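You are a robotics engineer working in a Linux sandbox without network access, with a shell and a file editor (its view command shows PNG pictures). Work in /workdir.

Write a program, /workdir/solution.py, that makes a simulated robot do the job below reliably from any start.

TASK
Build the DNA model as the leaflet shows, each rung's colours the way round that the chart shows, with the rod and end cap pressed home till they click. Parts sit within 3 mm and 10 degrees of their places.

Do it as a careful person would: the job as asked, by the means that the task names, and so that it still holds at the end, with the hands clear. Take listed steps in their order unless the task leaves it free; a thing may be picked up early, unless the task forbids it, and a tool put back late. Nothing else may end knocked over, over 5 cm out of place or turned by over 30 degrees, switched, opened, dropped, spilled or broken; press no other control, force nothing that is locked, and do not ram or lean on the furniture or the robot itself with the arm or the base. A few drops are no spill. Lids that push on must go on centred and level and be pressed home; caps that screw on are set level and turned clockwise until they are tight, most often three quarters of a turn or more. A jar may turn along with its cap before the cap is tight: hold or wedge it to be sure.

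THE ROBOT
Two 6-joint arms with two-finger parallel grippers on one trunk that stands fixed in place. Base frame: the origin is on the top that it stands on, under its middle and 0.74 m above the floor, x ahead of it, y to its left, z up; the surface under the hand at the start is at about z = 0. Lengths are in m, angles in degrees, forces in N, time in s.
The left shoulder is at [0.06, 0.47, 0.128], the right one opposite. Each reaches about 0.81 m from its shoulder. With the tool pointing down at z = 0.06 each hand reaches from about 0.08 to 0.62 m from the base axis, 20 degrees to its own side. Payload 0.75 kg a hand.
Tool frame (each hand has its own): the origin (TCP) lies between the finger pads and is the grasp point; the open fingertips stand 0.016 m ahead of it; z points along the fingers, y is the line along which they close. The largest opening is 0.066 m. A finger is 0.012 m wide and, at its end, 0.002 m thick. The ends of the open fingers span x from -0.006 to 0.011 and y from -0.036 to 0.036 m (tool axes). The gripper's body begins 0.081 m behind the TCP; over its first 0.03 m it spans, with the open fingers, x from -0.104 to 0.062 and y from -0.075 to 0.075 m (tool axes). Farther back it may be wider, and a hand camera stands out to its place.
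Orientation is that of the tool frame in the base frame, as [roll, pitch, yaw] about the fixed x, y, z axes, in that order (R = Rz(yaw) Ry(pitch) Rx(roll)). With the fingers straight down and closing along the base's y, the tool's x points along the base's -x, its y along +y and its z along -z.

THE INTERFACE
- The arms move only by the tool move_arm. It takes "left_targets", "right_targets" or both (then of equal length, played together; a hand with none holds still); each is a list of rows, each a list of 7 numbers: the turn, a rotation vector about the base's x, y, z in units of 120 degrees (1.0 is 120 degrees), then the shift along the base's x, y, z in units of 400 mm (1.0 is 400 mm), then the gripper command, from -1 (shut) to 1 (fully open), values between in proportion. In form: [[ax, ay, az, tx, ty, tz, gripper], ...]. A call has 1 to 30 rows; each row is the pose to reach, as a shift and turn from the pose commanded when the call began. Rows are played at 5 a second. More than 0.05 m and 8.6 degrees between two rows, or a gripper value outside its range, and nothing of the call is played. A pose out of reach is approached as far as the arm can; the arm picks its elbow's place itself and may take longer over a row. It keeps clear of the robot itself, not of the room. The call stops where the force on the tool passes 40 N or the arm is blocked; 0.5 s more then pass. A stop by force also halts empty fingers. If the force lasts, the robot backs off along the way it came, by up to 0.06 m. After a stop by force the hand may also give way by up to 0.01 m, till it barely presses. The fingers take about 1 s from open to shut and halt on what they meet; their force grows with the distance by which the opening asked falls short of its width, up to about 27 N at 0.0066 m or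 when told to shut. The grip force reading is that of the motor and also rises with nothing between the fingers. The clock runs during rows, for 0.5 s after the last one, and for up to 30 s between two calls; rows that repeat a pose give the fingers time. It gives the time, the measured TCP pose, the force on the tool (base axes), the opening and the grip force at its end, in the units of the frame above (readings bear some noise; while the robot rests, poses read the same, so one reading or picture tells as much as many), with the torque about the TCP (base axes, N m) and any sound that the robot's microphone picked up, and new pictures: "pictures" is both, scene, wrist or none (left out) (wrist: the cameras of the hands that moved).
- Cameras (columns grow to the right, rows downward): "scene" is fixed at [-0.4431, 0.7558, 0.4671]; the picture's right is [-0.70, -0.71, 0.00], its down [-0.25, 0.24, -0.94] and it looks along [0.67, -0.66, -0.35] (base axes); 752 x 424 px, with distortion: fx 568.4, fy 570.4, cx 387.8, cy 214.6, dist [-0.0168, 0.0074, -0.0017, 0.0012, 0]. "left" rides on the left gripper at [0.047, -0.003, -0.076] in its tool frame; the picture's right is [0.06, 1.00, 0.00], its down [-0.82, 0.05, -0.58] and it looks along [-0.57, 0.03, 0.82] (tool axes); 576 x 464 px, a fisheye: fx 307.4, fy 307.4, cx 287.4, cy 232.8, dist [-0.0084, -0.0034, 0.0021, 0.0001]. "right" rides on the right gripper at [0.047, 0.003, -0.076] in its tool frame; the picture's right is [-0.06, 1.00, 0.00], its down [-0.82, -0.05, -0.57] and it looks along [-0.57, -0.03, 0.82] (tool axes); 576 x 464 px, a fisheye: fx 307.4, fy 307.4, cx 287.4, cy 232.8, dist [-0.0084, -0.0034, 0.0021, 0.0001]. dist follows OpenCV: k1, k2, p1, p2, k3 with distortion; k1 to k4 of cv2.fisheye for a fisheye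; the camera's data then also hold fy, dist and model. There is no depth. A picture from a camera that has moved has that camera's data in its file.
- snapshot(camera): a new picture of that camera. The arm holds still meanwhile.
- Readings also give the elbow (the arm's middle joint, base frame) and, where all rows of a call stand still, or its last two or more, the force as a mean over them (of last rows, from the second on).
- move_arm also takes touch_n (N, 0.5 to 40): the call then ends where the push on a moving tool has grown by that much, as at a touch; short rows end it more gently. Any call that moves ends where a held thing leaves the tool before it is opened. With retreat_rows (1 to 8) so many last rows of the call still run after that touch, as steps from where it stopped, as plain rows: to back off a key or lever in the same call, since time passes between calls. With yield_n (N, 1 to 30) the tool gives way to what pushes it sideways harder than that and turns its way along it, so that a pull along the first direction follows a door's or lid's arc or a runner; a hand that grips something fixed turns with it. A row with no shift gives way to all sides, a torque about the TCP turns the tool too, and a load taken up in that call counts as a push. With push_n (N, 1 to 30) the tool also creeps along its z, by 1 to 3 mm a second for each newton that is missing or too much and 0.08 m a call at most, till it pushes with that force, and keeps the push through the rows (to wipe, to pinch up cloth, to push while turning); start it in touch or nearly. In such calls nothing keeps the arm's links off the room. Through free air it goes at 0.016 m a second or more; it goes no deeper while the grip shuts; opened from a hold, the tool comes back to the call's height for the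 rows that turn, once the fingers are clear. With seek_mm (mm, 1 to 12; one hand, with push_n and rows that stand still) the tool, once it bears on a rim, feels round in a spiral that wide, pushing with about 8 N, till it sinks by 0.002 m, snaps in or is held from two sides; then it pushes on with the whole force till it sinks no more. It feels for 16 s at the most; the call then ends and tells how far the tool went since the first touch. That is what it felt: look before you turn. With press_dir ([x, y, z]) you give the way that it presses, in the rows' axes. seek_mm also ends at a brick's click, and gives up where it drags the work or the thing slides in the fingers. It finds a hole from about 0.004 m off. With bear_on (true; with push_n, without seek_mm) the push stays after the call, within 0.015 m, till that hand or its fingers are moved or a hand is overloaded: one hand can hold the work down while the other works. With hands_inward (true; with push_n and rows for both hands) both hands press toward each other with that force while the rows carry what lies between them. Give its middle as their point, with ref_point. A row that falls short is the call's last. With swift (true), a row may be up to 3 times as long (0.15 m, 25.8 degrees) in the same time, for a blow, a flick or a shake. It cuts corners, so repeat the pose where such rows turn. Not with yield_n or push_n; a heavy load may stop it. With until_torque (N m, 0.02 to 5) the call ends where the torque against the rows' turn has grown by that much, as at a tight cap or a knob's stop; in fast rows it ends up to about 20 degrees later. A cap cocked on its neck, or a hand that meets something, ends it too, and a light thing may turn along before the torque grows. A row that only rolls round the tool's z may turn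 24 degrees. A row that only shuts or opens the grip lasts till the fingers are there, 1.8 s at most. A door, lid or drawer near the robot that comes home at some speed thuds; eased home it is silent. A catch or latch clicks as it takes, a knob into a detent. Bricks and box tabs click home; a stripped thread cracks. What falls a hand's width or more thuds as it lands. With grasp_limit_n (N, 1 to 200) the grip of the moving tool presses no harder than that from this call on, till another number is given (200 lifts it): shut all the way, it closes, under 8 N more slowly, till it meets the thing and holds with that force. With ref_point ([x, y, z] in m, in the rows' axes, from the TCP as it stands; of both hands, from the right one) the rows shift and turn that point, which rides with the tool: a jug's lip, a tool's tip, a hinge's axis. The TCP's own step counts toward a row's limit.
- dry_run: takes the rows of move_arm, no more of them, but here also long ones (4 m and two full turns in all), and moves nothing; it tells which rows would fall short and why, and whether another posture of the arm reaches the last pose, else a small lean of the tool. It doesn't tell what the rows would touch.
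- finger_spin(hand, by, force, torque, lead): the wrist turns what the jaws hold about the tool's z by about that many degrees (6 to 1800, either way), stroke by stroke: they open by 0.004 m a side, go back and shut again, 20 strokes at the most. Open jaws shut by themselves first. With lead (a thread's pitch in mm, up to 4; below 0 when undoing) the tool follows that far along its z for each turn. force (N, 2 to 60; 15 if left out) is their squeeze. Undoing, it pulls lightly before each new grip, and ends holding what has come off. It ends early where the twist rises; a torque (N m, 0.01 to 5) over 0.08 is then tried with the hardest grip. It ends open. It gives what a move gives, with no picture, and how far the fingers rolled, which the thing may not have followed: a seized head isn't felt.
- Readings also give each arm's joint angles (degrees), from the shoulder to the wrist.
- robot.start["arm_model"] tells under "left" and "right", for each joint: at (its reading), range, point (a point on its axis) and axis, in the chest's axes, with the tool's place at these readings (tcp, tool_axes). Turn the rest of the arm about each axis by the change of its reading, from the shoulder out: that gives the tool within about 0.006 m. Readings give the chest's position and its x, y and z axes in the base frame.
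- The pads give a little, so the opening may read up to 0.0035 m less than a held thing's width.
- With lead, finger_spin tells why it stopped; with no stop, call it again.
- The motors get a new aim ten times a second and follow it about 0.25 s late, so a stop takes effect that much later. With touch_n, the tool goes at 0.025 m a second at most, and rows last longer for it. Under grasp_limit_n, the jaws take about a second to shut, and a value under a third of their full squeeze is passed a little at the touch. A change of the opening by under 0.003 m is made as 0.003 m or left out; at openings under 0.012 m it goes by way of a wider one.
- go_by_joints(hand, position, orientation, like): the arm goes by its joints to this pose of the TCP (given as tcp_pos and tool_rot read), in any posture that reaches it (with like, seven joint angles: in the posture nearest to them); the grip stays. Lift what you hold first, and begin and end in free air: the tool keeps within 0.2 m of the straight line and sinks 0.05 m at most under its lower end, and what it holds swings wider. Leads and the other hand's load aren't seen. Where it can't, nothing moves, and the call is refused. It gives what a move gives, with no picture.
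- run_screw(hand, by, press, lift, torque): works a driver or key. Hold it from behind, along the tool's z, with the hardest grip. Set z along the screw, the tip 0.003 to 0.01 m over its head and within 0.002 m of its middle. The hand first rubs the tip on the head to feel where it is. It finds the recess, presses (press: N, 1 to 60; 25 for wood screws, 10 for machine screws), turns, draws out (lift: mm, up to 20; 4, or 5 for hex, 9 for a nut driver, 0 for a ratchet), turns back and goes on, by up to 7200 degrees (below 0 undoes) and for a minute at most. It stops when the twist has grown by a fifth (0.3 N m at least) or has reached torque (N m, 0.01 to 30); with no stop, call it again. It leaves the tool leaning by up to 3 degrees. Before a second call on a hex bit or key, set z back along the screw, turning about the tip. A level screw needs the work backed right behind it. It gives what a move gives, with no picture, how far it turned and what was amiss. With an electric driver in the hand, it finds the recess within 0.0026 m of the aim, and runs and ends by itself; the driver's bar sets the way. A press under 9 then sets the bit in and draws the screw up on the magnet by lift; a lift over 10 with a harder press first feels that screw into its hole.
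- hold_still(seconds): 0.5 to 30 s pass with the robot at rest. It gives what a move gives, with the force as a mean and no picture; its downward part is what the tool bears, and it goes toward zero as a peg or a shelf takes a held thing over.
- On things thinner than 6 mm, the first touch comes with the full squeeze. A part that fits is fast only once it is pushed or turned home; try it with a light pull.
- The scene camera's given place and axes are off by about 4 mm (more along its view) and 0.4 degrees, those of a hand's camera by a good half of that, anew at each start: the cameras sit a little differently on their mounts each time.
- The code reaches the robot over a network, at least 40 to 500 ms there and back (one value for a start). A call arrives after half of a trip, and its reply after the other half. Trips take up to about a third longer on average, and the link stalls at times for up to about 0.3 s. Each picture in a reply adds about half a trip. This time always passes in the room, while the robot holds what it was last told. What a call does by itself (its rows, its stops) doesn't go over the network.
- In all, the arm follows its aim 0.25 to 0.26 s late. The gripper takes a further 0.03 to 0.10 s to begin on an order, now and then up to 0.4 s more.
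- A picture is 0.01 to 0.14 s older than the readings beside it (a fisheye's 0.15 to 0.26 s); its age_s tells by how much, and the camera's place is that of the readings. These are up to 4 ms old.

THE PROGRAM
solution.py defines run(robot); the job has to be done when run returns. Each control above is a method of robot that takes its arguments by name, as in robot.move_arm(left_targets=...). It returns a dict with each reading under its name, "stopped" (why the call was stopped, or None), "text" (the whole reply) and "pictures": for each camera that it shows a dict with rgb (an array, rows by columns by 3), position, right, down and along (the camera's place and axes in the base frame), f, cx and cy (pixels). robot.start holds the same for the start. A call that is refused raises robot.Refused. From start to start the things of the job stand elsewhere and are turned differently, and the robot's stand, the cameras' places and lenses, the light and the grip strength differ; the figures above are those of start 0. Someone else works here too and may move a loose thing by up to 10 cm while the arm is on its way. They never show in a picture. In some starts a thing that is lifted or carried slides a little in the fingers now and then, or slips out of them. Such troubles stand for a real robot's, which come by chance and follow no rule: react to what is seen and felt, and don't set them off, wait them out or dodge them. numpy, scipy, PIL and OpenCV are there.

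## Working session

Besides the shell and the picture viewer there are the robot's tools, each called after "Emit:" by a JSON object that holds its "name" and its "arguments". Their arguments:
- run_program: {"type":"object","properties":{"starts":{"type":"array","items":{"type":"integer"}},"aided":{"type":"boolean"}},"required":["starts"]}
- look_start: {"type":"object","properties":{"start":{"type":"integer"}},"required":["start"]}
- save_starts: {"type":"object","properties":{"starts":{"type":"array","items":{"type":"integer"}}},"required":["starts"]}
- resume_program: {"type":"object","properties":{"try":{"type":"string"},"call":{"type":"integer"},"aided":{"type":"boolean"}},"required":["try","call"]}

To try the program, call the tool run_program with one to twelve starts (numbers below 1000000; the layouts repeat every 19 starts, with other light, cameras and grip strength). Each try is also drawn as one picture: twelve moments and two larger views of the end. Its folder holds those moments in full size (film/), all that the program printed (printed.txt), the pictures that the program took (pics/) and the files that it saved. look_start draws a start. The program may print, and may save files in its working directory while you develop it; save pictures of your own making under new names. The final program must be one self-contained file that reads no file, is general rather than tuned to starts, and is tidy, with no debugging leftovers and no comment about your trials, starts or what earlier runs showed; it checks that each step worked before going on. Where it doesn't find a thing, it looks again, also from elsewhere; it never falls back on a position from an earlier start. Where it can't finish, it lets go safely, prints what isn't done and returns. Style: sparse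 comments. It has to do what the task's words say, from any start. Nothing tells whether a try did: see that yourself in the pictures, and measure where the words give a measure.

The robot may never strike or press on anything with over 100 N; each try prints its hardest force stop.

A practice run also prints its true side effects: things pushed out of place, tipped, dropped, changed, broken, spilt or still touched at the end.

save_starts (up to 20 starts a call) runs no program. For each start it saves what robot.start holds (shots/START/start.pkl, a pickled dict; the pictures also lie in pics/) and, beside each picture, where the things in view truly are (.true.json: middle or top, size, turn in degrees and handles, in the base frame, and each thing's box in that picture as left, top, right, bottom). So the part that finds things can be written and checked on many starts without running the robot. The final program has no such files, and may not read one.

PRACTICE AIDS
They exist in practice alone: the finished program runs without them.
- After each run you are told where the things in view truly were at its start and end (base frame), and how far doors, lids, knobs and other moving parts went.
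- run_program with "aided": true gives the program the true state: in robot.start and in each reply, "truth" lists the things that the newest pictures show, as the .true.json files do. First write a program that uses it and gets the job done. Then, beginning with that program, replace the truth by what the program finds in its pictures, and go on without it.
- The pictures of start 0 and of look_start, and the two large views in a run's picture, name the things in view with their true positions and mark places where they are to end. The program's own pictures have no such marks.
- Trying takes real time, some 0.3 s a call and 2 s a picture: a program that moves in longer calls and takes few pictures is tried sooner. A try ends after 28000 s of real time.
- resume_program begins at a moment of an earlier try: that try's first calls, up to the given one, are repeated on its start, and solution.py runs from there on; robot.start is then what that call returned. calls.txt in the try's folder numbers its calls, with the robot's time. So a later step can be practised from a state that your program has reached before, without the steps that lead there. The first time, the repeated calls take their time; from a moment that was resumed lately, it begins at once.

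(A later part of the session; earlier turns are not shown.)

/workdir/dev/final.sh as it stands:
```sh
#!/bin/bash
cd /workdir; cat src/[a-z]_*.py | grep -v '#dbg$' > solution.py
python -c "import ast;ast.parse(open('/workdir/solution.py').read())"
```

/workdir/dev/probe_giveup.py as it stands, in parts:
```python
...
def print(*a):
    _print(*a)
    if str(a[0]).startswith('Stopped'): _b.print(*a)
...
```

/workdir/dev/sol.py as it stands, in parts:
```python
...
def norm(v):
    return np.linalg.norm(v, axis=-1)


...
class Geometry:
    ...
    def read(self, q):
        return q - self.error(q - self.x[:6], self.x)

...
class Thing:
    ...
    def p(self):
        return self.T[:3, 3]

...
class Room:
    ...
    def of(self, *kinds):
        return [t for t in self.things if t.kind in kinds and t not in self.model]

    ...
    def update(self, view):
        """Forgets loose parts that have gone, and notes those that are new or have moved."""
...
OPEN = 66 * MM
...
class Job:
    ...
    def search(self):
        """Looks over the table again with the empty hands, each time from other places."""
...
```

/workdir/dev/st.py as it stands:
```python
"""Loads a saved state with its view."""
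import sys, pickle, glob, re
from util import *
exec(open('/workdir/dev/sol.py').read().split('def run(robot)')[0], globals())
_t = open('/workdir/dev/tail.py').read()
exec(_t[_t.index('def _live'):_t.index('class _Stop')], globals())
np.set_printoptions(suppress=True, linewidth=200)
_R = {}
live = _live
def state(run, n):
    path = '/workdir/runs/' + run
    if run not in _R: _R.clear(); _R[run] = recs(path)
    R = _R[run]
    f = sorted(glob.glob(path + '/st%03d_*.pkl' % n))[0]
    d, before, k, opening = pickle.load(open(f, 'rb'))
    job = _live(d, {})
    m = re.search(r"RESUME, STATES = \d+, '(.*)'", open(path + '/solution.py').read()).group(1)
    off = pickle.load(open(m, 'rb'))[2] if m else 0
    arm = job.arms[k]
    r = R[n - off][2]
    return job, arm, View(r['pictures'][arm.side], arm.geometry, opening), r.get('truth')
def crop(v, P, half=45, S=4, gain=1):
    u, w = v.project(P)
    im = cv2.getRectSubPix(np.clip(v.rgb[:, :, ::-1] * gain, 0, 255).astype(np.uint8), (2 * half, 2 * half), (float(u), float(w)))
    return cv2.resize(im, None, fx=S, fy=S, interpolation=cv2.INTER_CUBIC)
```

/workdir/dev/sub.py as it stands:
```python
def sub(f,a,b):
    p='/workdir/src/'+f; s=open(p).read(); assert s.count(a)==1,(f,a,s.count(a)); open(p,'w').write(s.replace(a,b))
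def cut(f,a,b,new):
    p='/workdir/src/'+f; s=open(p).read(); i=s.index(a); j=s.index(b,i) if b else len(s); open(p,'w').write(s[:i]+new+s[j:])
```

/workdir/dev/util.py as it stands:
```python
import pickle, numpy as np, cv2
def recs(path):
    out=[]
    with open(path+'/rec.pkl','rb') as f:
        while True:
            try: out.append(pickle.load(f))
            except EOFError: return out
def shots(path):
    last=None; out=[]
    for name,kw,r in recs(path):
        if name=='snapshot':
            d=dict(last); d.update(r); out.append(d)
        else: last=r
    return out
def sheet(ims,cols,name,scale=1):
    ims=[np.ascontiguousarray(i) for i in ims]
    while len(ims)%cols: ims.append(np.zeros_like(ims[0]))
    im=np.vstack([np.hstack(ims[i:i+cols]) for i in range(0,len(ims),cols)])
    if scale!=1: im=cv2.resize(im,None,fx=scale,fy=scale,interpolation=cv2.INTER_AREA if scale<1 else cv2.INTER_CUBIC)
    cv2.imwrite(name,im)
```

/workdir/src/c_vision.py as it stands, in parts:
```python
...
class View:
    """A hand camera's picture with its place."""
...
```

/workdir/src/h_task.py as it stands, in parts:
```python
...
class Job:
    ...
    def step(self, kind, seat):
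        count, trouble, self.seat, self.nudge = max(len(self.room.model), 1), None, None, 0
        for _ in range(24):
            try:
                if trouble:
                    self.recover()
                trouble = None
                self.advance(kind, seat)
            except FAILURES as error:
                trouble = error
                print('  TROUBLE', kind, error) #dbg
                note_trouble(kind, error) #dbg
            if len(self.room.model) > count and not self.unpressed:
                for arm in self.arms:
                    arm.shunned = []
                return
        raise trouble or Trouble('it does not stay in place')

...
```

```bash
cd /workdir/dev; cat > q.py <<'EOF'
from st import *
import glob,re,sys
from multiprocessing import Pool
def show(*a): pass
def one(run):
    R=recs('/workdir/runs/'+run)
    ns=sorted(int(re.search(r'st(\d+)',f.split('/')[-1]).group(1)) for f in glob.glob('/workdir/runs/'+run+'/st*.pkl'))
    log=open('/workdir/runs/'+run+'/log.txt').read()
    a0,a1=[int(re.search(r'STEP %d \w+ after call (\d+)'%k,log).group(1)) if re.search(r'STEP %d '%k,log) else len(R) for k in (2,3)]
    res=[]
    for n in range(a0,min(a1,len(R))):
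        r=R[n][2]
        for side in ('left','right'):
            pic=(r.get('pictures') or {}).get(side)
            if pic is None or 'truth' not in r: continue
            if R[n-1][2].get(side+'_grip_width',0)<.06: continue
            job,arm,v,_=state(run,max(m for m in ns if m<=n))
            a=[a for a in job.arms if a.side==side][0]
            room=job.room
            room.things=[t for t in room.things if t.kind!='spacer' or t in room.model]
            if any(t.kind=='spacer' for t in room.things): continue
            v=View(pic,a.geometry,OPEN)
            import io,contextlib
            with contextlib.redirect_stdout(io.StringIO()): room.update(v)
            for th in room.of('spacer'):
                d=sorted((norm(np.array(t['centre'][:2])-th.p[:2]),t['name'],t['centre'][2]) for t in r['truth'])
                ok=any(dd<.02 and 'spacer' in nm for dd,nm,_ in d)
                res.append((ok,n,th.p[:2].round(2).tolist(),d[0][1:] if d and d[0][0]<.07 else ''))
    return run,res
runs=[p.split('/')[-1] for p in sorted(glob.glob('/workdir/runs/057_*'))]
for run,res in Pool(6).map(one,runs):
    print(run,sum(r[0] for r in res),[r[1:] for r in res if not r[0]])
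EOF
time python3 q.py
```

```text
057_start229 2 []
057_start230 20 []
057_start231 10 []
057_start233 91 []
057_start234 2 []
057_start235 7 []
057_start237 2 []
057_start238 2 [(109, [0.3, 0.21], ('red and green rung', 0.012))]
057_start240 1 []
057_start241 1 []
057_start242 14 [(163, [0.31, 0.38], ('black spacer', 0.01)), (210, [0.25, 0.17], ('red and green rung', 0.012)), (214, [0.25, 0.17], ('red and green rung', 0.012))]
057_start296 12 []
real	0m11.564s
user	0m14.505s
sys	0m2.630s
```

```bash
cd /workdir/dev; python3 - <<'EOF'
from sub import *
sub('h_task.py','for _ in range(24):','for _ in range(32):')
EOF
./final.sh; cd ..; wc -l solution.py; awk 'length>124{print FILENAME": "FNR": "length}' solution.py; python3 -m pyflakes solution.py 2>&1 | head; sed -n 1,365p solution.py
```

```text
1917 solution.py
solution.py: 1747: 128
python3.13: No module named pyflakes
"""Builds the DNA model: name plate, rod, spacer, twelve rungs and end cap."""
from contextlib import suppress
from copy import copy
from itertools import islice

import cv2
import numpy as np
from scipy import ndimage
from scipy.spatial.transform import Rotation

MM, DEG = 1e-3, np.pi / 180
SIDES, DOWN = {'left': 1, 'right': -1}, np.array([0, 0, -1])
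CIRCLE = np.array([(np.cos(a), np.sin(a), 0) for a in np.arange(16) * np.pi / 8])


class Trouble(Exception):
    """A step did not work."""


# A fit on a poor picture may also fail in its arithmetic.
FAILURES = (Trouble, ValueError, cv2.error)


# ---------------------------------------------------------------- poses and kinematics

def rx(a):
    c, s = np.cos(a), np.sin(a)
    return np.array([[1, 0, 0], [0, c, -s], [0, s, c]])


def ry(a):
    c, s = np.cos(a), np.sin(a)
    return np.array([[c, 0, s], [0, 1, 0], [-s, 0, c]])


def rz(a):
    c, s = np.cos(a), np.sin(a)
    return np.array([[c, -s, 0], [s, c, 0], [0, 0, 1]])


def pose(R=np.eye(3), p=(0, 0, 0)):
    T = np.eye(4)
    T[:3, :3], T[:3, 3] = R, p
    return T


def shift(x=0., y=0., z=0.):
    return pose(p=(x, y, z))


def turn(a):
    return pose(rz(a))


def inv(T):
    return pose(T[:3, :3].T, -T[:3, :3].T @ T[:3, 3])


def twist(x):
    return pose(cv2.Rodrigues(np.array(x[3:], float))[0], x[:3])


def untwist(T):
    return np.r_[T[:3, 3], Rotation.from_matrix(T[:3, :3]).as_rotvec()]


def move(T, P):
    return np.asarray(P) @ T[:3, :3].T + T[:3, 3]


def norm(v):
    return np.linalg.norm(v, axis=-1)


def unit(v):
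    return v / np.maximum(norm(v), 1e-12)[..., None]


def wrap(a, period=2 * np.pi):
    return (a + period / 2) % period - period / 2


def yaw(T):
    return np.arctan2(T[1, 0], T[0, 0])


def tilt(T):
    return np.arccos(np.clip(T[2, 2], -1, 1))


def on_table(T):
    return pose(rz(yaw(T)), T[:3, 3] * (1, 1, 0))


def apart(A, B):
    return norm(A[:3, 3] - B[:3, 3]), np.arccos(np.clip(((A[:3, :3] * B[:3, :3]).sum() - 1) / 2, -1, 1))


def between(A, B, f):
    R = Rotation.from_rotvec(untwist(B @ inv(A))[3:] * f).as_matrix()
    return pose(R @ A[:3, :3], A[:3, 3] + f * (B[:3, 3] - A[:3, 3]))


def hand(heading, pitch, p, camera_up=True):
    """Tool pose that points along the heading and so far below level, closing level."""
    R = rz(heading) @ ry(pitch + np.pi / 2)
    return pose(R @ rz(np.pi) if camera_up else R, p)


UPPER_ARM, FOREARM, WRIST = np.array([.05955, 0, .3]), .3, .1997
Q_LOW = np.array([-170, -95, 20, -170, 12, -171]) * DEG
Q_HIGH = np.array([170, 67, 164, 170, 122, 171]) * DEG


def shoulder(side):
    return np.array([.06, .47 * SIDES[side], .128])


def chain(side, q):
    """Joint places, joint axes and tool pose."""
    R1 = rz(q[0])
    R2 = R1 @ ry(q[1])
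    R3 = R2 @ ry(q[2])
    R5 = R3 @ rz(q[3]) @ ry(q[4])
    top = shoulder(side)
    elbow = top + R2 @ UPPER_ARM
    wrist = elbow + R3[:, 2] * FOREARM
    places = np.array([top, top, elbow, wrist, wrist, wrist])
    axes = np.array([R1[:, 2], R2[:, 1], R3[:, 1], R3[:, 2], R5[:, 1], R5[:, 2]])
    return places, axes, pose(R5 @ rz(q[5]), wrist + R5[:, 2] * WRIST)


def fk(side, q):
    return chain(side, q)[2]


def ik(side, T):
    """Elbow-up joint angles; a pose beyond reach gives a stretched elbow."""
    w = T[:3, 3] - T[:3, 2] * WRIST - shoulder(side)
    upper, crank = norm(UPPER_ARM), np.arctan2(UPPER_ARM[0], UPPER_ARM[2])
    bend = np.arccos(np.clip((w @ w - upper ** 2 - FOREARM ** 2) / (2 * upper * FOREARM), -1, 1))
    q0, q2 = np.arctan2(w[1], w[0]), bend + crank
    q1 = np.arctan2(norm(w[:2]), w[2]) - np.arctan2(FOREARM * np.sin(bend), upper + FOREARM * np.cos(bend)) - crank
    M = (rz(q0) @ ry(q1 + q2)).T @ T[:3, :3]
    return np.array([q0, q1, q2, np.arctan2(M[1, 2], M[0, 2]), np.arccos(np.clip(M[2, 2], -1, 1)),
                     np.arctan2(M[2, 1], -M[2, 0])])


def from_base(q):
    """How much nearer to its own arm's base the robot lets the hand come."""
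    corners = [(0, .025, 0), (0, -.025, 0), (0, .05, -.09), (0, -.05, -.09), (-.09, 0, -.14)]
    w = move(fk('left', q), corners) - shoulder('left')
    return norm(np.c_[w[:, :2], np.maximum(w[:, 2], 0)]).min() - .13


def gravity(side, q):
    """Rough torque of the arm's own weight on each joint."""
    places, axes, T = chain(side, q)
    centres = np.array([(places[1] + places[2]) / 2, (places[2] + places[3]) / 2, move(T, (-.01, 0, -.12))])
    weights = np.array([8., 7, 8]) * (np.arange(3) >= np.array([0, 0, 1, 2, 2, 2])[:, None])
    arm = weights @ centres - weights.sum(1)[:, None] * places
    return axes[:, 1] * arm[:, 0] - axes[:, 0] * arm[:, 1]


class Geometry:
    """Where tool and camera truly are for given readings: joint offsets, sag and the camera's mount."""

    def __init__(self, side, mount):
        self.side, self.nominal = side, mount
        self.guess = np.r_[[0] * 6, 0, .05 * DEG, .25 * DEG, .5 * DEG, [0] * 6]
        self.spread = np.r_[np.array([1, 1, 1, 3, 2, 3, .1, .2, .5, .6]) * DEG, 2 * MM, 2 * MM, 4 * MM, [.3 * DEG] * 3]
        self.x = self.guess.copy()

    def error(self, q, x):
        return x[:6] + np.r_[0, x[6:10], 0] * gravity(self.side, q)

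    def true(self, q):
        return q + self.error(q, self.x)

    def read(self, q):
        return q - self.error(q - self.x[:6], self.x)

    def mount(self):
        return self.nominal @ twist(self.x[10:])

    def camera(self, q, change=0):
        x = self.x + change
        return fk(self.side, q + self.error(q, x)) @ self.nominal @ twist(x[10:])


# ---------------------------------------------------------------- the parts

# The chart, lowest rung first: its kind, and where its red or yellow end points on the foot.
CHART = [('red', 0), ('red', 216), ('yellow', 72), ('yellow', 288), ('yellow', 324), ('red', 180),
         ('yellow', 216), ('red', 72), ('red', 108), ('yellow', 144), ('yellow', 0), ('red', 36)]
PAIRS = {'red': 'green', 'yellow': 'blue'}
LOOSE = dict(red=6, yellow=6, spacer=1, cap=1)

# Colours relative to the table's.
TINT = dict(red=(.88, .24, .25), green=(.22, .58, .33), blue=(.22, .36, .95), yellow=(1.08, .87, .15),
            hub=(.62, .64, .78), hole=(.1, .1, .12), white=(1.1, 1.1, 1.2), dark=(.26, .27, .32),
            foot=(.32, .46, .63), orange=(1.1, .5, .18), steel=(.75, .77, .9), wood=(.85, .62, .42),
            slab=(.6, .43, .28), brass=(.9, .72, .3), card=(1.1, 1.1, 1.25), shade=(.17, .18, .21), bore=(.33, .12, .04))


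def solids(*items):
    """Boxes (two corners), upright cylinders (radius, bottom, top) and balls (centre, radius), given in mm."""
    return [(form, np.array(size) * MM, tint) for form, size, tint in items]


def rung_shape(kind):
    shape = solids(('cylinder', (14, 0, 16), 'hub'), ('cylinder', (5.3, -.01, 16.01), 'hole'))
    for s, tint in ((1, kind), (-1, PAIRS[kind])):
        lo, hi = sorted((s * 11, s * 44))
        shape += solids(('box', (lo, -8.8, 1, hi, 8.8, 13.3), tint), ('ball', (s * 50, 0, 8, 8), 'white'),
                        ('ball', (s * 47.55, s * 15.5, 16, 6.9), 'dark'))
    return shape


SHAPES = dict(
    red=rung_shape('red'), yellow=rung_shape('yellow'),
    foot=solids(('box', (-75.3, -55.3, 0, 75.3, 55.3, 8), 'foot'), ('cylinder', (30, 8, 17.6), 'foot'),
                ('cylinder', (14, 17.6, 28), 'foot'), ('cylinder', (4.5, 12, 28.01), 'hole'),
                ('box', (-39, -51.7, 8, 39, -41.5, 19.3), 'foot'), ('box', (-36, -48.8, 19.3, 36, -44.3, 19.31), 'hole')),
    spacer=solids(('cylinder', (5.3, -.01, 16.01), 'hole'), ('cylinder', (14, 0, 16), 'dark')),
    cap=solids(('cylinder', (5, -.01, 12), 'bore'), ('cylinder', (11.9, 0, 18), 'orange'),
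               ('cylinder', (11, 18, 20.3), 'orange'), ('cylinder', (8.8, 20.3, 21.9), 'orange')),
    holder=solids(('box', (-75, -30, 0, 75, 30, 5), 'slab'), ('box', (-70, -25, 5, 70, 25, 26.3), 'wood'),
                  ('box', (-65, -4, 26.3, 9, 4, 34), 'wood')),
    plate=solids(('box', (-35, -1.5, 0, 35, 1.5, 34), 'card')),
    rod=solids(('cylinder', (3.9, 1, 18), 'brass'), ('cylinder', (5, 18, 243), 'steel')))
TEETH = solids(*[('box', (s * 10 - h, -h, 16, s * 10 + h, h, top), tint) for s in (1, -1)
                 for h, top, tint in ((2.7, 18.2, 'shade'), (1.4, 20, 'dark'))])
TEETH_TURN, GROOVE = 126 * DEG, solids(('box', (-13.8, -2.5, 16, 13.8, 2.5, 16.02), 'shade'))
ROUND, CLICKING, SWAYING = ('spacer', 'cap', 'rod'), ('rod', 'cap'), ('plate', 'rod')
IN_HOLDER = dict(plate=shift(-28 * MM, 0, 26 * MM), rod=shift(45 * MM, 0, 8 * MM))
ON_FOOT = dict(plate=shift(0, -46.5 * MM, 11 * MM), rod=shift(z=12 * MM), spacer=turn(-36 * DEG) @ shift(z=30 * MM),
               cap=shift(z=243 * MM))
FIRST_RUNG, RISE, ROD_TOP = 46 * MM, 16 * MM, 255 * MM

# The ways a loose part can rest. A rung that is let go while it leans on one end or edge settles upright.
MIDDLE, UPRIGHT = np.array([0, 0, 9 * MM]), np.eye(4)
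LYING, OVERTURNED = (shift(z=13 * MM) @ pose(R) @ shift(*-MIDDLE) for R in (ry(np.pi / 2), rx(np.pi)))
ON_EDGE = [shift(z=15.3 * MM) @ pose(ry(s * 8.4 * DEG) @ rx(s * 87 * DEG)) @ shift(*-MIDDLE) for s in (1, -1)]
LEANING = ([shift(z=18 * MM) @ pose(rx(s * 42 * DEG)) @ shift(*-MIDDLE) for s in (1, -1)]
           + [shift(s * .05, 0, .008) @ pose(ry(s * 50 * DEG)) @ shift(-s * .05, 0, -.008) for s in (1, -1)])


class Thing:
    """A thing and its pose. Of a fallen one only the place is known, and perhaps which way its top was laid."""

    def __init__(self, kind, T):
        self.kind, self.T, self.shape = kind, T, SHAPES[kind]
        self.fallen, self.laid = False, np.zeros(3)

    @property
    def p(self):
        return self.T[:3, 3]

    @property
    def middle(self):
        return move(self.T, MIDDLE)

    @property
    def askew(self):
        return tilt(self.T) > 3 * DEG or self.p[2] > 4 * MM

    def move_to(self, T):
        """Takes a new pose, in which a round part keeps its spin to the nearest 15 degrees."""
        spin = round(yaw(inv(T) @ self.T) / (15 * DEG)) * 15 * DEG
        self.T = T @ turn(spin) if self.kind in ROUND else T

    def marks(self):
        """Rings of points within a loose part, each with its colour."""
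        ends = [(self.kind, 28), (PAIRS[self.kind], -28)] if self.kind in PAIRS else [(self.shape[-1][2], 0)]
        return [(tint, move(self.T, (x * MM, 0, 2 * MM) + MIDDLE) + 6 * MM * CIRCLE) for tint, x in ends]

    def overlaps(self, other):
        """Whether both claim the same patch of colour."""
        gaps = (norm(P[0] - Q[0]) for (_, P), (_, Q) in zip(self.marks(), other.marks()))
        return other.kind == self.kind and min(gaps) < 16 * MM


def hit(form, size, eye, rays, up):
    """Distance along each ray to a solid, and how much the face that it meets is lit from above."""
    with np.errstate(all='ignore'):
        if form == 'ball':
            w = eye - size[:3]
            b = rays @ w
            near = -b - np.sqrt(b * b - w @ w + size[3] ** 2)
            return np.where(near > 0, near, np.inf), np.full(len(rays), .6)
        facing = -np.sign(rays) * up
        if form == 'box':
            a, b = (size[:3] - eye) / rays, (size[3:] - eye) / rays
            enter = np.minimum(a, b)
            near, far, lit = enter.max(1), np.maximum(a, b).min(1), facing[range(len(rays)), enter.argmax(1)]
        else:
            A, B = (rays[:, :2] ** 2).sum(1), rays[:, :2] @ eye[:2]
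            root = np.sqrt(B * B - A * (eye[:2] @ eye[:2] - size[0] ** 2))
            a, b = (size[1] - eye[2]) / rays[:, 2], (size[2] - eye[2]) / rays[:, 2]
            near = np.maximum((-B - root) / A, np.minimum(a, b))
            far = np.minimum((-B + root) / A, np.maximum(a, b))
            lit = np.where(near == np.minimum(a, b), facing[:, 2], (eye + near[:, None] * rays)[:, :2] @ up[:2] / size[0])
        return np.where((near <= far) & (near > 0), near, np.inf), np.maximum(lit, 0)


def cast(things, eye, rays):
    """Depth and expected colour along rays from one point."""
    depth, colour = np.full(len(rays), np.inf), np.ones((len(rays), 3))
    for thing in things:
        w = thing.p - eye
        some = np.flatnonzero(w @ w - (rays @ w) ** 2 < (.25 if thing.kind == 'rod' else .1) ** 2)
        if not len(some):
            continue
        own_eye, own_rays = -w @ thing.T[:3, :3], rays[some] @ thing.T[:3, :3]
        for form, size, tint in thing.shape:
            t, lit = hit(form, size, own_eye, own_rays, thing.T[2, :3])
            front = t < depth[some]
            depth[some[front]] = t[front]
            colour[some[front]] = np.array(TINT[tint]) * (1 if thing.kind == 'cap' else .6 + .4 * lit[front, None])
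    return depth, colour


def outline(shape, eye):
    """Points on the edges of a shape as seen from the eye, with their directions."""
    points, ways = [], []
    X, Y, Z = np.eye(3)

    def line(a, b, upright=False):
        length = norm(b - a) / MM
        n = int(np.clip(length / 2.5, 3, 90 if upright else 36)) if length > 1 else 0
        points.append(a + (b - a) * ((np.arange(n) + 1) / (n + 1))[:, None])
        ways.append(np.tile(unit(b - a), (n, 1)))

    def ring(centre, u, v, radius, n):
        a = np.arange(n)[:, None] * 2 * np.pi / n
        points.append(centre + radius * (u * np.cos(a) + v * np.sin(a)))
        ways.append(v * np.cos(a) - u * np.sin(a))

    for form, size, tint in shape:
        if tint == 'white':
            continue
        if form == 'ball':
            w = eye - size[:3]
            k, u = size[3] ** 2 / (w @ w), unit(np.cross(w, (.1, .2, 1)))
            ring(size[:3] + k * w, u, unit(np.cross(w, u)), size[3] * np.sqrt(1 - k), 20)
        elif form == 'cylinder':
            for z in size[1:]:
                ring(z * Z, X, Y, size[0], 20 if size[0] < 8 * MM else 36)
            for s in (1, -1):
                a = np.arctan2(eye[1], eye[0]) + s * np.arccos(min(1, size[0] / norm(eye[:2])))
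                p = size[0] * (X * np.cos(a) + Y * np.sin(a))
                line(p + size[1] * Z, p + size[2] * Z, True)
        else:
            corners = size.reshape(2, 3)
            for i, j, k in np.ndindex(3, 2, 2):
                a = corners[np.roll((0, j, k), i), range(3)]
                if tint != 'hole' or a[2] == size[5]:
                    line(a, a + np.eye(3)[i] * (size[i + 3] - size[i]))
    return np.vstack(points), np.vstack(ways)


# ---------------------------------------------------------------- pictures

# Corners of one finger's hull, y from its inner face.
```

```bash
cd /workdir; grep -v '#dbg$' src/d_calib.py; grep -v '#dbg$' src/f_arm.py
```

```text
# ---------------------------------------------------------------- self-calibration

PLAY = np.r_[[.3 * MM] * 3, [.08 * DEG] * 3]
SPAN = np.array([(-40, 0, 10), (0, 0, 10), (40, 0, 10)]) * MM


def adjust(links, softness, steps=3):
    """Fits the arms' geometry and the things' places on the table to matched points in many views."""
    if not links:
        return
    views, things = (list(dict.fromkeys(link[k] for link in links)) for k in (0, 1))
    geometries = list(dict.fromkeys(view.geometry for view in views))
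    sizes = [16] * len(geometries) + [6] * len(views) + [3] * len(things)
    slots = dict(zip(geometries + views + things, np.split(np.arange(sum(sizes)), np.cumsum(sizes))))
    prior = np.concatenate([g.spread for g in geometries] + [PLAY] * len(views) + [(.1, .1, 1)] * len(things)) ** -2
    for _ in range(steps):
        state = np.concatenate([g.x - g.guess for g in geometries] + [v.play for v in views] + [np.zeros(3 * len(things))])
        H, b = np.diag(prior), prior * state
        slopes = {}
        for view in views:
            C = view.geometry.camera(view.q)
            slopes[view] = np.array([untwist(inv(view.geometry.camera(view.q, d)) @ C) for d in np.eye(16) * 1e-5]).T / 1e-5
        for view, thing, P, n, found, weight in links:
            r, J = view.misfit(thing.T, P, n, found)
            J = np.c_[J @ slopes[view], -J, J @ carry_over(inv(view.T) @ thing.T)[:, (0, 1, 5)]]
            weight = weight / (1 + (r / softness) ** 2)
            at = np.r_[slots[view.geometry], slots[view], slots[thing]]
            H[np.ix_(at, at)] += J.T @ (J * weight[:, None])
            b[at] += J.T @ (weight * r)
        x = -np.linalg.solve(H, b)
        for geometry in geometries:
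            geometry.x = geometry.x + x[slots[geometry]]
        for view in views:
            view.play = view.play + x[slots[view]]
            view.T = view.geometry.camera(view.q) @ twist(view.play)
        for thing in things:
            dx, dy, da = x[slots[thing]]
            thing.T = thing.T @ pose(rz(da), (dx, dy, 0))


def alike(a, b, distance, angle=15 * DEG):
    """Whether two sightings may be one thing."""
    turned = abs(wrap(yaw(a.T) - yaw(b.T), 2 * np.pi if a.kind in PAIRS else np.pi))
    return a.kind == b.kind and norm(a.p - b.p) < distance and (turned < angle or a.kind in ('spacer', 'cap'))


def pair_up(new, known, motions, distance):
    """Of several motions takes the one that lays most new things on known ones, and gives those pairs."""
    best, best_score = {}, 0
    for M, cost in motions:
        pairs, score = {}, -cost
        for thing in new:
            moved = Thing(thing.kind, M @ thing.T)
            near = [k for k in known if alike(moved, k, distance)]
            if near:
                pairs[thing] = min(near, key=lambda k: norm(k.p - moved.p))
                score += 1 - .5 * norm(pairs[thing].p - moved.p) / distance
        if score > best_score:
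            best, best_score = pairs, score
    return best


def chart_one_side(views):
    """Strings one arm's views together by the things that they share."""
    things, links = [], []
    for view in views:
        view.prepare()
        sightings = view.spot()
        new = [s[0] for s in sightings]
        steps = [k.p - t.p for t in new for k in things if alike(t, k, .05)] + [np.zeros(3)]
        pairs = pair_up(new, things, [(shift(*d), norm(d) / .07) for d in steps], .022)
        for thing, P, uv in sightings:
            if thing not in pairs:
                things.append(thing)
            weight = np.full(2 * len(P), .3 if thing.kind in PAIRS else .03)
            normals = np.tile(np.eye(2), (len(P), 1))
            links.append((view, pairs.get(thing, thing), P.repeat(2, 0), normals, uv.repeat(2, 0), weight))
        for softness in (20, 4):
            adjust(links, softness, 2)
    return links


def find_mount(views):
    """Places a camera on its hand by the corners of the open fingertips."""
    view, geometry = views[0], views[0].geometry
    light = np.max([v.linear[..., 1] / (v.table[1] / 255) ** 2.2 for v in views], 0)
    tips = move(inv(geometry.nominal), [(8 * MM, s * view.opening / 2, 16 * MM) for s in (-1, 1)])
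    corners = []
    for s, guess in zip((-1, 1), view.pixel(tips)):
        grid = guess + np.mgrid[-24:24:.25, -24:24:.25].transpose(1, 2, 0)
        patch = view.sample(light, grid)
        dark = grid[patch < np.percentile(patch, (3, 60)).mean()]
        reach = dark @ (-s * .6, -.8)
        corners.append(dark[reach > reach.max() - .3].mean(0))
    x = np.zeros(3)
    for _ in range(4):
        error = (view.pixel(tips - x) - corners).ravel()
        slope = np.array([(view.pixel(tips - x - d) - corners).ravel() - error for d in np.eye(3) * 1e-5]).T / 1e-5
        x -= np.linalg.lstsq(slope, error, rcond=None)[0]
    if np.abs(error).max() < 1.5 and norm(x) < 12 * MM:
        geometry.guess[10:13] = geometry.x[10:13] = x
        geometry.spread[10:13] = .5 * MM


def calibrate_roughly(views):
    """Finds both arms' geometry from where the parts appear in the survey pictures. Gives the parts."""
    left, right = (chart_one_side([v for v in views if v.geometry.side == side]) for side in SIDES)
    if not left or not right:
        raise Trouble('no parts in sight')

    def swing(side, a):
        return shift(*shoulder(side)) @ turn(a) @ shift(*-shoulder(side))

    angles = np.arange(-6, 6.1, 1.5) * DEG
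    motions = [(swing('left', -a) @ swing('right', b), np.hypot(a, b) * 5) for a in angles for b in angles]
    pairs = pair_up(*(list(dict.fromkeys(link[1] for link in links)) for links in (right, left)), motions, .02)
    links = left + [(view, pairs.get(thing, thing), *rest) for view, thing, *rest in right]
    for softness in (40, 10, 3):
        adjust(links, softness)
    things = []
    for _, thing, *_ in links:
        if not any(alike(thing, other, .02) for other in things):
            things.append(thing)
    for view in views:
        view.prepare()
    return things


def calibrate_finely(views, things):
    for reach in (5, 3, 2):
        links = []
        for view in views:
            for thing in things:
                near = norm(thing.p - view.eye) < .48
                if thing.kind in (*PAIRS, 'foot') and near and view.shows(move(thing.T, SPAN)).any():
                    *match, sought = view.edges(thing, things, reach)
                    r = view.misfit(thing.T, *match[:3])[0]
                    if (np.abs(r) < .6 * reach).sum() > max(.5 * sought, 12):
                        links.append((view, thing, *match[:3], match[3] * min(1, 30 / len(r)) ** .5))
        adjust(links, .15 * reach + .3)


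# ---------------------------------------------------------------- the arms

OPEN = 66 * MM
STIFFNESS = np.array([110, 240, 240, 50, 50, 20])


def slack(side, q):
    """How far friction lets each joint trail its command."""
    return np.array([.27, .2 + .085 * abs(gravity(side, q)[1]), .33, .13, .1, .2]) * DEG


def borne(side, q):
    """The commanded pose that holds the joints at q against their own weight."""
    return fk(side, q - np.array([0, .17, .17, .45, .45, 0]) * DEG * gravity(side, q))


def span(a, b):
    """Roughly how far the hand goes between two postures."""
    return norm((a - b) * (.5, .5, .4, .15, .2, .1))


def steps(side, a, b, length, angle):
    """Joint angles from a to b, no step longer than given."""
    poses = [fk(side, q) for q in np.linspace(a, b, 7)]
    far, turned = np.max([apart(A, B) for A, B in zip(poses, poses[1:])], 0) * 6
    count = max(far / length, turned / angle, np.abs(b - a).max() / angle / 1.3)
    return list(np.linspace(a, b, int(count) + 2)[1:])


class Arm:
    """Moves one arm in true coordinates, leading each joint by what its friction holds back."""

    def __init__(self, robot, side):
        self.robot, self.side = robot, side
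        mount = inv(self.tool_reading(robot.start)) @ picture_pose(robot.start['pictures'][side])
        self.geometry = Geometry(side, mount)
        self.lead, self.width, self.clicked = np.zeros(6), OPEN, False
        self.held = self.hold = self.pinch = None
        self.shunned, self.wall = [], -1
        self.note(robot.start)

    def tool_reading(self, reply):
        R = Rotation.from_euler('xyz', reply[self.side + '_tool_rot'], degrees=True).as_matrix()
        return pose(R, reply[self.side + '_tcp_pos'])

    def note(self, reply):
        self.reading, self.opening = ik(self.side, self.tool_reading(reply)), reply[self.side + '_grip_width']
        self.clicked |= any(sound in str(reply.get('heard')) for sound in ('snap', 'click'))
        if self.held:
            self.held.T = self.T @ self.hold

    @property
    def q(self):
        return self.geometry.true(self.reading)

    @property
    def T(self):
        return fk(self.side, self.q)

    def clearance(self, q):
        """How much nearer the hand may come to the arm's base, or the upper arm to the wall."""
        crank = shoulder(self.side) + rz(q[0]) @ ry(q[1]) @ (UPPER_ARM * (0, 0, 1))
        return min(from_base(q), crank[1] - self.wall - 50 * MM)

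    def leeway(self, q):
        """The room that is left in the joints, as an angle."""
        reading = q - self.geometry.x[:6]
        return min(np.minimum(reading - Q_LOW, Q_HIGH - reading).min(), 8 * self.clearance(q))

    def reaches(self, *poses):
        return all(self.leeway(ik(self.side, T)) > -2 * DEG for T in poses)

    def command(self, aims, rest=1):
        """Plays joint aims. The lead that is left is kept whole, as the hand may bear on something."""
        last, path = self.reading + self.lead, []
        for aim in aims:
            path += steps(self.side, path[-1] if path else last, aim, 48 * MM, 8.3 * DEG)
        path += path[-1:] * rest
        while path:
            rows, base = [], borne(self.side, last)
            for last in path[:30]:
                C = borne(self.side, last)
                rows.append([*untwist(C @ inv(base))[3:] / (120 * DEG), *(C - base)[:3, 3] / .4, self.width / OPEN * 2 - 1])
            path = path[30:]
            try:
                reply = self.robot.move_arm(**{self.side + '_targets': np.array(rows).tolist()})
            except self.robot.Refused as error:
                raise Trouble(error) from error
            self.note(reply)
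            self.lead = last - self.reading
            short = any('out of reach' in key for key in reply) and span(last, self.reading) > 12 * MM
            if reply['stopped'] or short:
                self.lead = np.zeros(6)
                raise Trouble(reply['stopped'] or 'a pose is out of reach')

    def play(self, qs, rest=1, free=True):
        lead, last, aims, before = self.lead, self.reading, [], self.reading
        path = np.unwrap([before, *map(self.geometry.read, qs)], axis=0)[1:]
        if np.abs(path).max() > 177 * DEG:
            raise Trouble('the wrist is at its end')
        for q in path:
            going, most = np.abs(q - last) > .08 * DEG, slack(self.side, q)
            lead, last = np.where(going, np.sign(q - last) * most, np.clip(lead, -most, most)), np.where(going, q, last)
            aims.append(q + lead)
        self.command(aims, rest)
        if free:
            moved = (self.reading - before) * np.sign(lead) > .25 * DEG
            self.lead = np.clip(np.where(moved, .6 * lead + .4 * self.lead, self.lead), -most, most)

    def swing(self, q, pace=40 * MM):
        self.play(steps(self.side, self.q, q, pace, 3.3 * pace))

    def glide(self, T, pace=15 * MM, free=True):
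        """Moves the tool along a straight line. Gives what is left of the way."""
        start = self.T
        far, turned = apart(start, T)
        count = int(max(far / pace, turned / (3.3 * pace))) + 1
        self.play([ik(self.side, between(start, T, (k + 1) / count)) for k in range(count)], free=free)
        return (T - self.T)[:3, 3]

    def creep(self, T, way, stages=(11, 7, 3.5, 0)):
        """Comes to a pose in short steps along one way, so that the joints keep turning the same way round.
        Tells whether the way was free."""
        rests = (self.glide(shift(*-way * left * MM) @ T) @ way for left in stages)
        return all(rest < 6.5 * MM or k == 0 for k, rest in enumerate(rests))

    def press(self, point, limit, give):
        """Pushes straight down with a point of the tool, ever harder, till a click or till it has sunk too far."""
        start, trim = self.T, np.zeros(6)
        for force in np.arange(3, limit + 1, 3):
            sunk = move(start, point)[2] - move(self.T, point)[2]
            if sunk > give:
                break
            q = self.q + wrap(ik(self.side, shift(z=-sunk) @ start) - self.q)
            places, axes, T = chain(self.side, q)
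            torque = -force * np.cross(axes, move(T, point) - places)[:, 2]
            trim += .7 * (q - self.q)
            friction = np.clip(2 * torque, -1, 1) * slack(self.side, q)
            self.command([self.geometry.read(q) + trim + friction + torque / STIFFNESS])
            if self.clicked:
                break
        self.command([self.reading])

    def grip(self, width):
        self.width = width
        self.command([self.reading + self.lead], rest=2)

    def take(self, thing):
        self.held, self.hold = thing, inv(self.T) @ thing.T

    def let_go(self):
        """Stops pushing first, so that the hand stays where it is as the fingers open."""
        self.held = None
        self.command([self.reading])
        self.grip(self.pinch.gape)

    def look(self):
        view = View(self.robot.snapshot(camera=self.side)['pictures'][self.side], self.geometry, self.opening)
        self.lead, self.reading = self.lead + self.reading - view.q, view.q
        if self.held:
            self.held.T = self.T @ self.hold
        return view
```

```bash
cd /workdir; grep -v '#dbg$' src/g_plan.py
```

```text
# ---------------------------------------------------------------- grips and ways

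def surface(*corners):
    axes = [np.linspace(a, b, (b - a) // 13 + 2) for a, b in zip(corners[:3], corners[3:])]
    P = np.stack(np.meshgrid(*axes), -1).reshape(-1, 3)
    return P[((P == P.min(0)) | (P == P.max(0))).any(1)] * MM


PALM = np.vstack([surface(40, -12, -90, 62, 12, -69), surface(-35, -75, -111, 35, 75, -81),
                  surface(-108, -25, -140, -30, 25, -81), surface(-35, -35, -240, 35, 35, -111)])
BLADE = np.array([(2.6 + a * np.interp(z, (-56, -34, 16), (31, 23, 5.3)), b * np.interp(z, (-34, 16), (20, 2)), z)
                  for z in np.linspace(16, -81, 11) for a in (-1, 0, 1) for b in (0, 1)]) * MM
PINCH = np.array([2.6, 0, 9]) * MM
BACK = shift(z=-60 * MM)

# How many turns of a part are alike.
SYMMETRY = dict(red=1, yellow=1, spacer=2, cap=24, plate=2, rod=24)


class Grip:
    """The tool's pose on a part, the width between the fingers, and how much speaks against it."""

    def __init__(self, heading, pitch, point, width, cost, play=22, roll=0):
        tool = hand(heading * DEG, pitch * DEG, (0, 0, 0)) @ shift(*-PINCH)
        self.T = pose(rx(roll * DEG), np.array(point) * MM) @ tool
        self.width, self.gape, self.cost = width * MM, (width + play) * MM, cost * DEG

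    def fits(self, opening):
        return abs(opening + MM - self.width) < min(3.5 * MM, .55 * self.width)


def both_ways(heading, pitch, *more):
    """One grip with the camera on either side."""
    return [Grip(heading, pitch, *more), Grip(heading + 180, 180 - pitch, *more)]


def rung_grips(s):
    """Grips on one half of a rung, for any way that it may lie: by the bar's sides, by its faces and by the bead."""
    sides = [both_ways(90 - s * 90, pitch, (s * 27, 0, z), 17.6, 0, 16)
             for pitch, z in ((68, 10), (90, 10), (250, 5), (270, 5), (290, 5))]
    faces = [both_ways(0, pitch, (s * x, s * 5, 7.2), 12.3, 0, 14, -s * 90)
             for x, pitch in ((27, 90), (-27, 57), (-27, 123))]
    bead = [both_ways(-s * 90, pitch, (s * 47.5, s * 18, z), 14, 10)
            for pitch, z in ((-25, 16), (0, 16), (25, 16), (68, 17), (90, 17), (270, 12), (295, 12))]
    return sum(sides + faces + bead, [])


def hub_grips(pitches, headings):
    return [Grip(h, pitch, (0, 0, 12.5), 28, cost) for pitch in pitches for h, cost in headings]


# At a pitch of 48 degrees the camera just clears the rod, and the palm just clears the table.
# Turned the negative way from the bar, a finger opens close over a bead.
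ALONG_BAR = [(end + a, cost) for end in (0, 180)
             for a, cost in ((4, 0), (11, 1), (-4, 2), (-11, 3), (17, 5), (-17, 6), (24, 14), (-24, 14))]
ALL_ROUND = [(a, 0) for a in range(0, 180, 12)]
FITTING = dict(red=hub_grips([48], ALONG_BAR), yellow=hub_grips([48], ALONG_BAR), spacer=hub_grips([48], ALL_ROUND),
               cap=[Grip(0, pitch, (0, 0, 15), 24, (90 - pitch) / 5) for pitch in (90, 75, 65, 55, 47)],
               rod=[Grip(0, pitch, (0, 0, z), 10, (44 - pitch) / 2) for pitch, z in ((44, 42), (38, 65), (30, 90))],
               plate=[Grip(0, pitch, (x, 0, 24), 3, abs(90 - pitch) / 10 + abs(x) / 8)
                      for pitch in (125, 117, 112, 107, 99, 90, 75, 60, 48) for x in (0, -12, 12, -22, 22)])
# A rung that lies close along an arm's base can only be taken by a bead.
RUNG_GRIPS = hub_grips([90, 75, 60, 48], ALONG_BAR) + [
    Grip(a - s * 90, pitch, (s * 47.5, s * 16.5, 17), 14, 25) for s in (1, -1) for a in (-20, 0, 20) for pitch in (52, 68)]
CARRYING = dict(FITTING, red=RUNG_GRIPS, yellow=RUNG_GRIPS, spacer=hub_grips([90, 70, 50], ALL_ROUND[::2]))
# A fallen part is taken aslant, so that the hand can swing over to the other side.
ASLANT = [(0, 51, 13), (180, 141, 13), (0, 0, 9), (180, 180, 9), (180, 231, 8), (0, 321, 8)]
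BY_THE_END = [Grip(90 - s * 90, pitch, (s * 27, 0, 5), 17.6, 0, 38) for s in (1, -1) for pitch in (224, 228)]
BY_THE_EDGE = [Grip(heading, 90 + s * lean, (-s * 27, s * 5, 7.2), 12.3, 0, 14, -s * 90)
               for s in (1, -1) for heading, lean in ((0, 0), (0, -20), (180, 0), (180, 20))]
TURNING = {kind: [Grip(heading, pitch, (0, 0, z), width, 0) for heading, pitch, z in ASLANT]
           for kind, width in (('cap', 24), ('spacer', 28))} | dict.fromkeys(PAIRS, BY_THE_END + BY_THE_EDGE)
# Where there is no room for that, it is first moved aside as it lies.
SHIFTING = {kind: both_ways(0, 0, (0, 0, length / 2), length, 0, 16, 90) + [Grip(0, 270, (0, 0, 6), width, 0, 16)]
            for kind, width, length in (('cap', 24, 22), ('spacer', 28, 18))}
SHIFTING |= dict.fromkeys(PAIRS, rung_grips(1) + rung_grips(-1))
# The ways to lay a part down, the best first, each with the grips that are to turn it further.
RESTS = ({kind: [(UPRIGHT, []), (LYING, TURNING[kind][:2]), (OVERTURNED, TURNING[kind][4:])] for kind in ('cap', 'spacer')}
         | dict.fromkeys(PAIRS, [(rest, []) for rest in [UPRIGHT] + LEANING] + [(OVERTURNED, BY_THE_END)]
                         + [(rest, BY_THE_EDGE) for rest in ON_EDGE])
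         | dict(plate=[(UPRIGHT, [])], rod=[(LYING, [])]))


def raised(T, height):
    return shift(z=height) @ T


def body(side, q, width, cargo=np.zeros((0, 3))):
    """Points of a hand, its forearm and what it carries."""
    places, _, T = chain(side, q)
    finger = BLADE + (0, width / 2, 0)
    forearm = np.linspace(places[2], places[3], 16)[:, None] + 30 * MM * CIRCLE[::4] - (0, 0, 30 * MM)
    return np.vstack([move(T, np.vstack([PALM, finger, finger * (1, -1, 1), cargo])), *forearm])


def points_of(kind):
    return outline(SHAPES[kind], np.ones(3))[0]


class Space:
    """The room that is free above the table, with a tight and a wide margin."""

    def __init__(self, room, skip=()):
        self.tight, self.wide = room.heights(4 * MM, skip), room.heights(16 * MM, skip)

    @staticmethod
    def gap(heights, P):
        return (P[:, 2] - heights[cell(P)]).min()

    def ease(self, arm, T, width, rise):
        """Room left in the joints to work at a pose, to back off from it and to lift; below 0 where it can't be."""
        poses = [T @ BACK, T] + [raised(T, z) for z in np.linspace(0, rise, int(rise / .09) + 2)[1:]]
        qs, room = [], 15 * DEG
        for P in poses:
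            qs.append(ik(arm.side, P))
            room = min(room, arm.leeway(qs[-1]))
            if room < 0 or T[1, 3] * SIDES[arm.side] < -.22:
                return -1
        if np.abs(np.diff(qs, axis=0)).max() > 50 * DEG:
            return -1
        P = body(arm.side, qs[1], width)
        if min(self.gap(self.tight, P - T[:3, 2] * back) for back in (0, .012, .025, .04, .06)) < 2.5 * MM:
            return -1
        return room if self.gap(self.wide, P) > 0 else room / 2

    def options(self, arms, kind, T, grips, rise=50 * MM):
        """For each arm and grip: its ease, the part's pose and the joint angles, in each of the part's like turns."""
        found, turns = {}, 24 if kind in ROUND and tilt(T) > 50 * DEG else SYMMETRY[kind]
        for a in np.arange(turns) * 2 * np.pi / turns:
            for arm in arms:
                for grip in grips:
                    tool = T @ turn(a) @ grip.T
                    ease = self.ease(arm, tool, grip.gape, rise)
                    if ease > 0:
                        q = ik(arm.side, tool)
                        ease -= 12 * DEG * sum(np.exp(-(span(q, other) / .06) ** 2) for other in arm.shunned)
                        found.setdefault((arm, grip), []).append((ease, T @ turn(a), q))
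        return found

    def route(self, arm, goal):
        """A clear way: up from the start, through the joints and down to the goal. Gives its stations."""
        cargo = move(arm.hold, points_of(arm.held.kind)) if arm.held else np.zeros((0, 3))
        here, there, dice = arm.q, ik(arm.side, goal), np.random.default_rng(0)

        def free(q):
            P = body(arm.side, q, max(arm.width, arm.opening), cargo)
            return self.gap(heights, P) > margin and arm.clearance(q) > margin - 7 * MM

        def above(T, least=-2 * DEG):
            qs = [ik(arm.side, T)]
            for z in np.arange(.02, .33, .02):
                q = ik(arm.side, raised(T, z))
                if arm.leeway(q) < least or np.abs(q - qs[-1]).max() > 25 * DEG:
                    break
                qs.append(q)
            return [q for q in qs if free(q)]

        def clear(a, b):
            return all(map(free, np.linspace(a, b, int(span(a, b) / .01) + 3)[1:-1]))

        for heights, margin in ((self.wide, 15 * MM), (self.wide, 5 * MM), (self.tight, 5 * MM)):
            starts, ends = above(arm.T), above(goal)
            if not starts and heights is self.tight:
                starts = above(arm.T if arm.held else arm.T @ BACK, -5.5 * DEG)
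            ways = [[a, b] for a in starts for b in ends]
            for k in dice.integers(len(ways), size=400) if ways else ():
                via = np.mean(ways[k], 0) + dice.normal((0, -20, 0, 0, 0, 0), 20) * DEG
                if arm.leeway(via) > 0 and free(via):
                    ways.append([ways[k][0], via, ways[k][1]])
            for way in sorted(ways, key=lambda way: sum(map(span, [here] + way, way + [there])) + .1 * len(way)):
                if all(map(clear, way, way[1:])):
                    return way
        raise Trouble('no clear way')

    def usable(self, arm, poses):
        """Those poses that can be taken, in their order, but the cramped ones last."""
        def room(T):
            q = ik(arm.side, T)
            return min(arm.leeway(q) / (5 * DEG), self.gap(self.tight, body(arm.side, q, arm.opening)) / .01, 1)

        return sorted((T for T in poses if room(T) > -.4), key=lambda T: -room(T))


def in_hand(arm):
    """The one option that an arm has on the part that it holds."""
    return {(arm, arm.pinch): [(15 * DEG, arm.held.T, arm.q)]}


def join(picks, ends):
    """The best pair of a way to take a part and a way to set it down: merit, arm, grip and the part's two poses."""
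    pairs = [(min(a, b) + .1 * (a + b) - grip.cost - 3 * DEG * norm(qa - qb), arm, grip, A, B)
             for (arm, grip), firsts in picks.items() for a, A, qa in firsts for b, B, qb in ends.get((arm, grip), ())]
    return max(pairs, key=lambda pair: pair[0], default=None)


def lay_bys(room, space, part, rest, holds, headings):
    """Poses of a part on clear spots of the table, the nearest first, with the arm and grip that they face."""
    clear = cv2.erode(np.uint8(room.table & (space.wide == 0)), disc(16 * MM))[::8, ::8]
    spots, points = GRID[::8, ::8][clear > 0], points_of(part.kind)
    for spot in spots[np.argsort(norm(spots - part.p) + .5 * np.abs(spots[:, 1]))]:
        for arm, grip in holds:
            radial = np.arctan2(*(spot - shoulder(arm.side))[1::-1]) - np.arctan2(*(rest @ grip.T)[1::-1, 2])
            for heading in headings:
                S = pose(rz(radial + heading * DEG), spot) @ rest
                under = cell(move(S, points))
                if not space.wide[under].any() and room.table[under].all():
                    yield arm, grip, S


def relay(room, space, part, picks, ends):
    """The best way to lay a part down so that it can be taken again as one of the ends needs."""
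    wanted = sorted(ends, key=lambda key: key[1].cost - max(end[0] for end in ends[key]))
    wanted = [key for arm in {key[0] for key in ends} for key in [k for k in wanted if k[0] is arm][:2]]
    best = None
    for arm, grip, S in lay_bys(room, space, part, UPRIGHT, wanted, (0, 25, -25, 50, -50)) if picks else ():
        again = join(space.options([arm], part.kind, S, [grip]), ends)
        if not again or best and again[0] <= best[0]:
            continue
        downs = {}
        for carrier, hold in picks:
            downs.update(space.options([carrier], part.kind, S, [hold]))
        first = join(picks, downs)
        if first and (not best or min(first[0], again[0]) > best[0]):
            best = (min(first[0], again[0]), *first[1:])
            if best[0] > 7 * DEG:
                break
    return best


def set_down(room, space, part, picks):
    """A way to lay a part down as nearly upright as it can be, and else so that it can be stood up next."""
    kind = part.kind
    for rest, onward in RESTS[kind]:
        holds = [key for key in picks if (rest @ key[1].T)[2, 2] < (.2 if kind in PAIRS else -.55)]
        holds.sort(key=lambda key: -max(pick[0] for pick in picks[key]))
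        ways = (join(picks, space.options([arm], kind, S, [grip]))
                for arm, grip, S in islice(lay_bys(room, space, part, rest, holds[:3], range(0, 360, 45)), 0, 4000, 5)
                if not onward or space.options([arm], kind, S, onward))
        best = max(islice(filter(None, ways), 30), key=lambda way: way[0], default=None)
        if best:
            return best


def make_room(room, arms, parts):
    """The moves that take a close neighbour away from parts that are hemmed in."""
    P = np.vstack([move(part.T, points_of(part.kind))[::6] for part in parts])
    for other in room.about():
        gap = norm(move(other.T, points_of(other.kind))[:, None] - P).min()
        if not other.fallen and other not in parts and gap < 30 * MM:
            space = Space(room, [other])
            picks = space.options(arms, other.kind, other.T, CARRYING[other.kind])
            space.wide[norm(GRID[:, :, None] - P[::4]).min(2) < 45 * MM] += MM
            way = set_down(room, space, other, picks)
            if way:
                yield way[0], other, *way[1:], False


def plan(room, arms, kind, place, rise):
    """The next move towards a place: part, arm, grip, the part's poses before and after, and if it is the last."""
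    skip = [t for t in room.model if t.kind == 'rod'] + [arm.held for arm in arms]
    ends = Space(room, skip).options(arms, kind, place, FITTING[kind], rise)
    if not ends:
        raise Trouble('its place is out of reach')
    holder = next((arm for arm in arms if arm.held), None)
    parts = [holder.held] if holder else [part for part in room.of(kind) if not part.fallen]
    parts.sort(key=lambda part: norm(part.p - place[:3, 3]))
    spaces, moves = {part: Space(room, [part]) for part in parts}, []

    def picks(part, grips):
        return in_hand(holder) if holder else spaces[part].options(arms, kind, part.T, grips)

    upright = [part for part in parts if holder or tilt(part.T) < 50 * DEG]
    for part in upright:
        way = join(picks(part, {grip: 0 for _, grip in ends}), ends)
        moves += [(way[0] + 5 * DEG, part, *way[1:], True)] if way else []
    for part in upright if kind in LOOSE else ():
        if any(move[0] > 5 * DEG for move in moves):
            break
        way = relay(room, spaces[part], part, picks(part, CARRYING[kind]), ends)
        moves += [(way[0], part, *way[1:], False)] if way else []
    for grips in (TURNING, SHIFTING):
        for part in parts if kind in LOOSE and not moves else ():
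            way = set_down(room, spaces[part], part, picks(part, grips[kind]))
            moves += [(way[0], part, *way[1:], False)] if way else []
    if parts and not moves and not holder:
        moves = list(make_room(room, arms, parts))
    if not moves:
        raise Trouble('there is no way to take it' if parts else 'it is not in sight')
    return max(moves, key=lambda move: move[0])[1:]
```

```bash
cd /workdir; sed -n 1747p solution.py; ls shots | tr '\n' ' '; ls shots/1 shots/1/pics; ls pics | head -80 | tr '\n' ' '; python3 - <<'EOF'
import ast,re
src=open('solution.py').read()
t=ast.parse(src)
names=set()
for n in ast.walk(t):
    if isinstance(n,(ast.FunctionDef,ast.ClassDef)): names.add(n.name)
    if isinstance(n,ast.Name) and isinstance(n.ctx,ast.Store): names.add(n.id)
    if isinstance(n,ast.Attribute) and isinstance(n.ctx,ast.Store): names.add(n.attr)
    if isinstance(n,ast.alias): names.add(n.asname or n.name)
print([n for n in names if len(re.findall(r'\b'+re.escape(n)+r'\b',src))<2])
for f in ast.walk(t):
    if isinstance(f,ast.FunctionDef):
        st={n.id for n in ast.walk(f) if isinstance(n,ast.Name) and isinstance(n.ctx,ast.Store)}|{a.arg for a in f.args.args}
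        ld={n.id for n in ast.walk(f) if isinstance(n,ast.Name) and isinstance(n.ctx,ast.Load)}
        if st-ld-{'_'}: print(f.name, st-ld-{'_'})
EOF
grep -n "print(\|truth\|open(" solution.py
```

```text
        way = join(*(space.options(self.arms, part.kind, T, FITTING[part.kind], 10 * MM) for T in (part.T, self.foot.T @ seat)))
0 1 10 11 12 13 14 15 16 17 18 2 3 4 5 6 7 8 9 shots/1:
pics
start.pkl

shots/1/pics:
000_left.json
000_left.png
000_left.true.json
000_right.json
000_right.png
000_right.true.json
000_scene.json
000_scene.png
000_scene.true.json
q.png q1.png q106.png ['run']
1911:                print(f'Stopped at the {left[0]}: {error}. Not fitted: {", ".join(left)}.')
```

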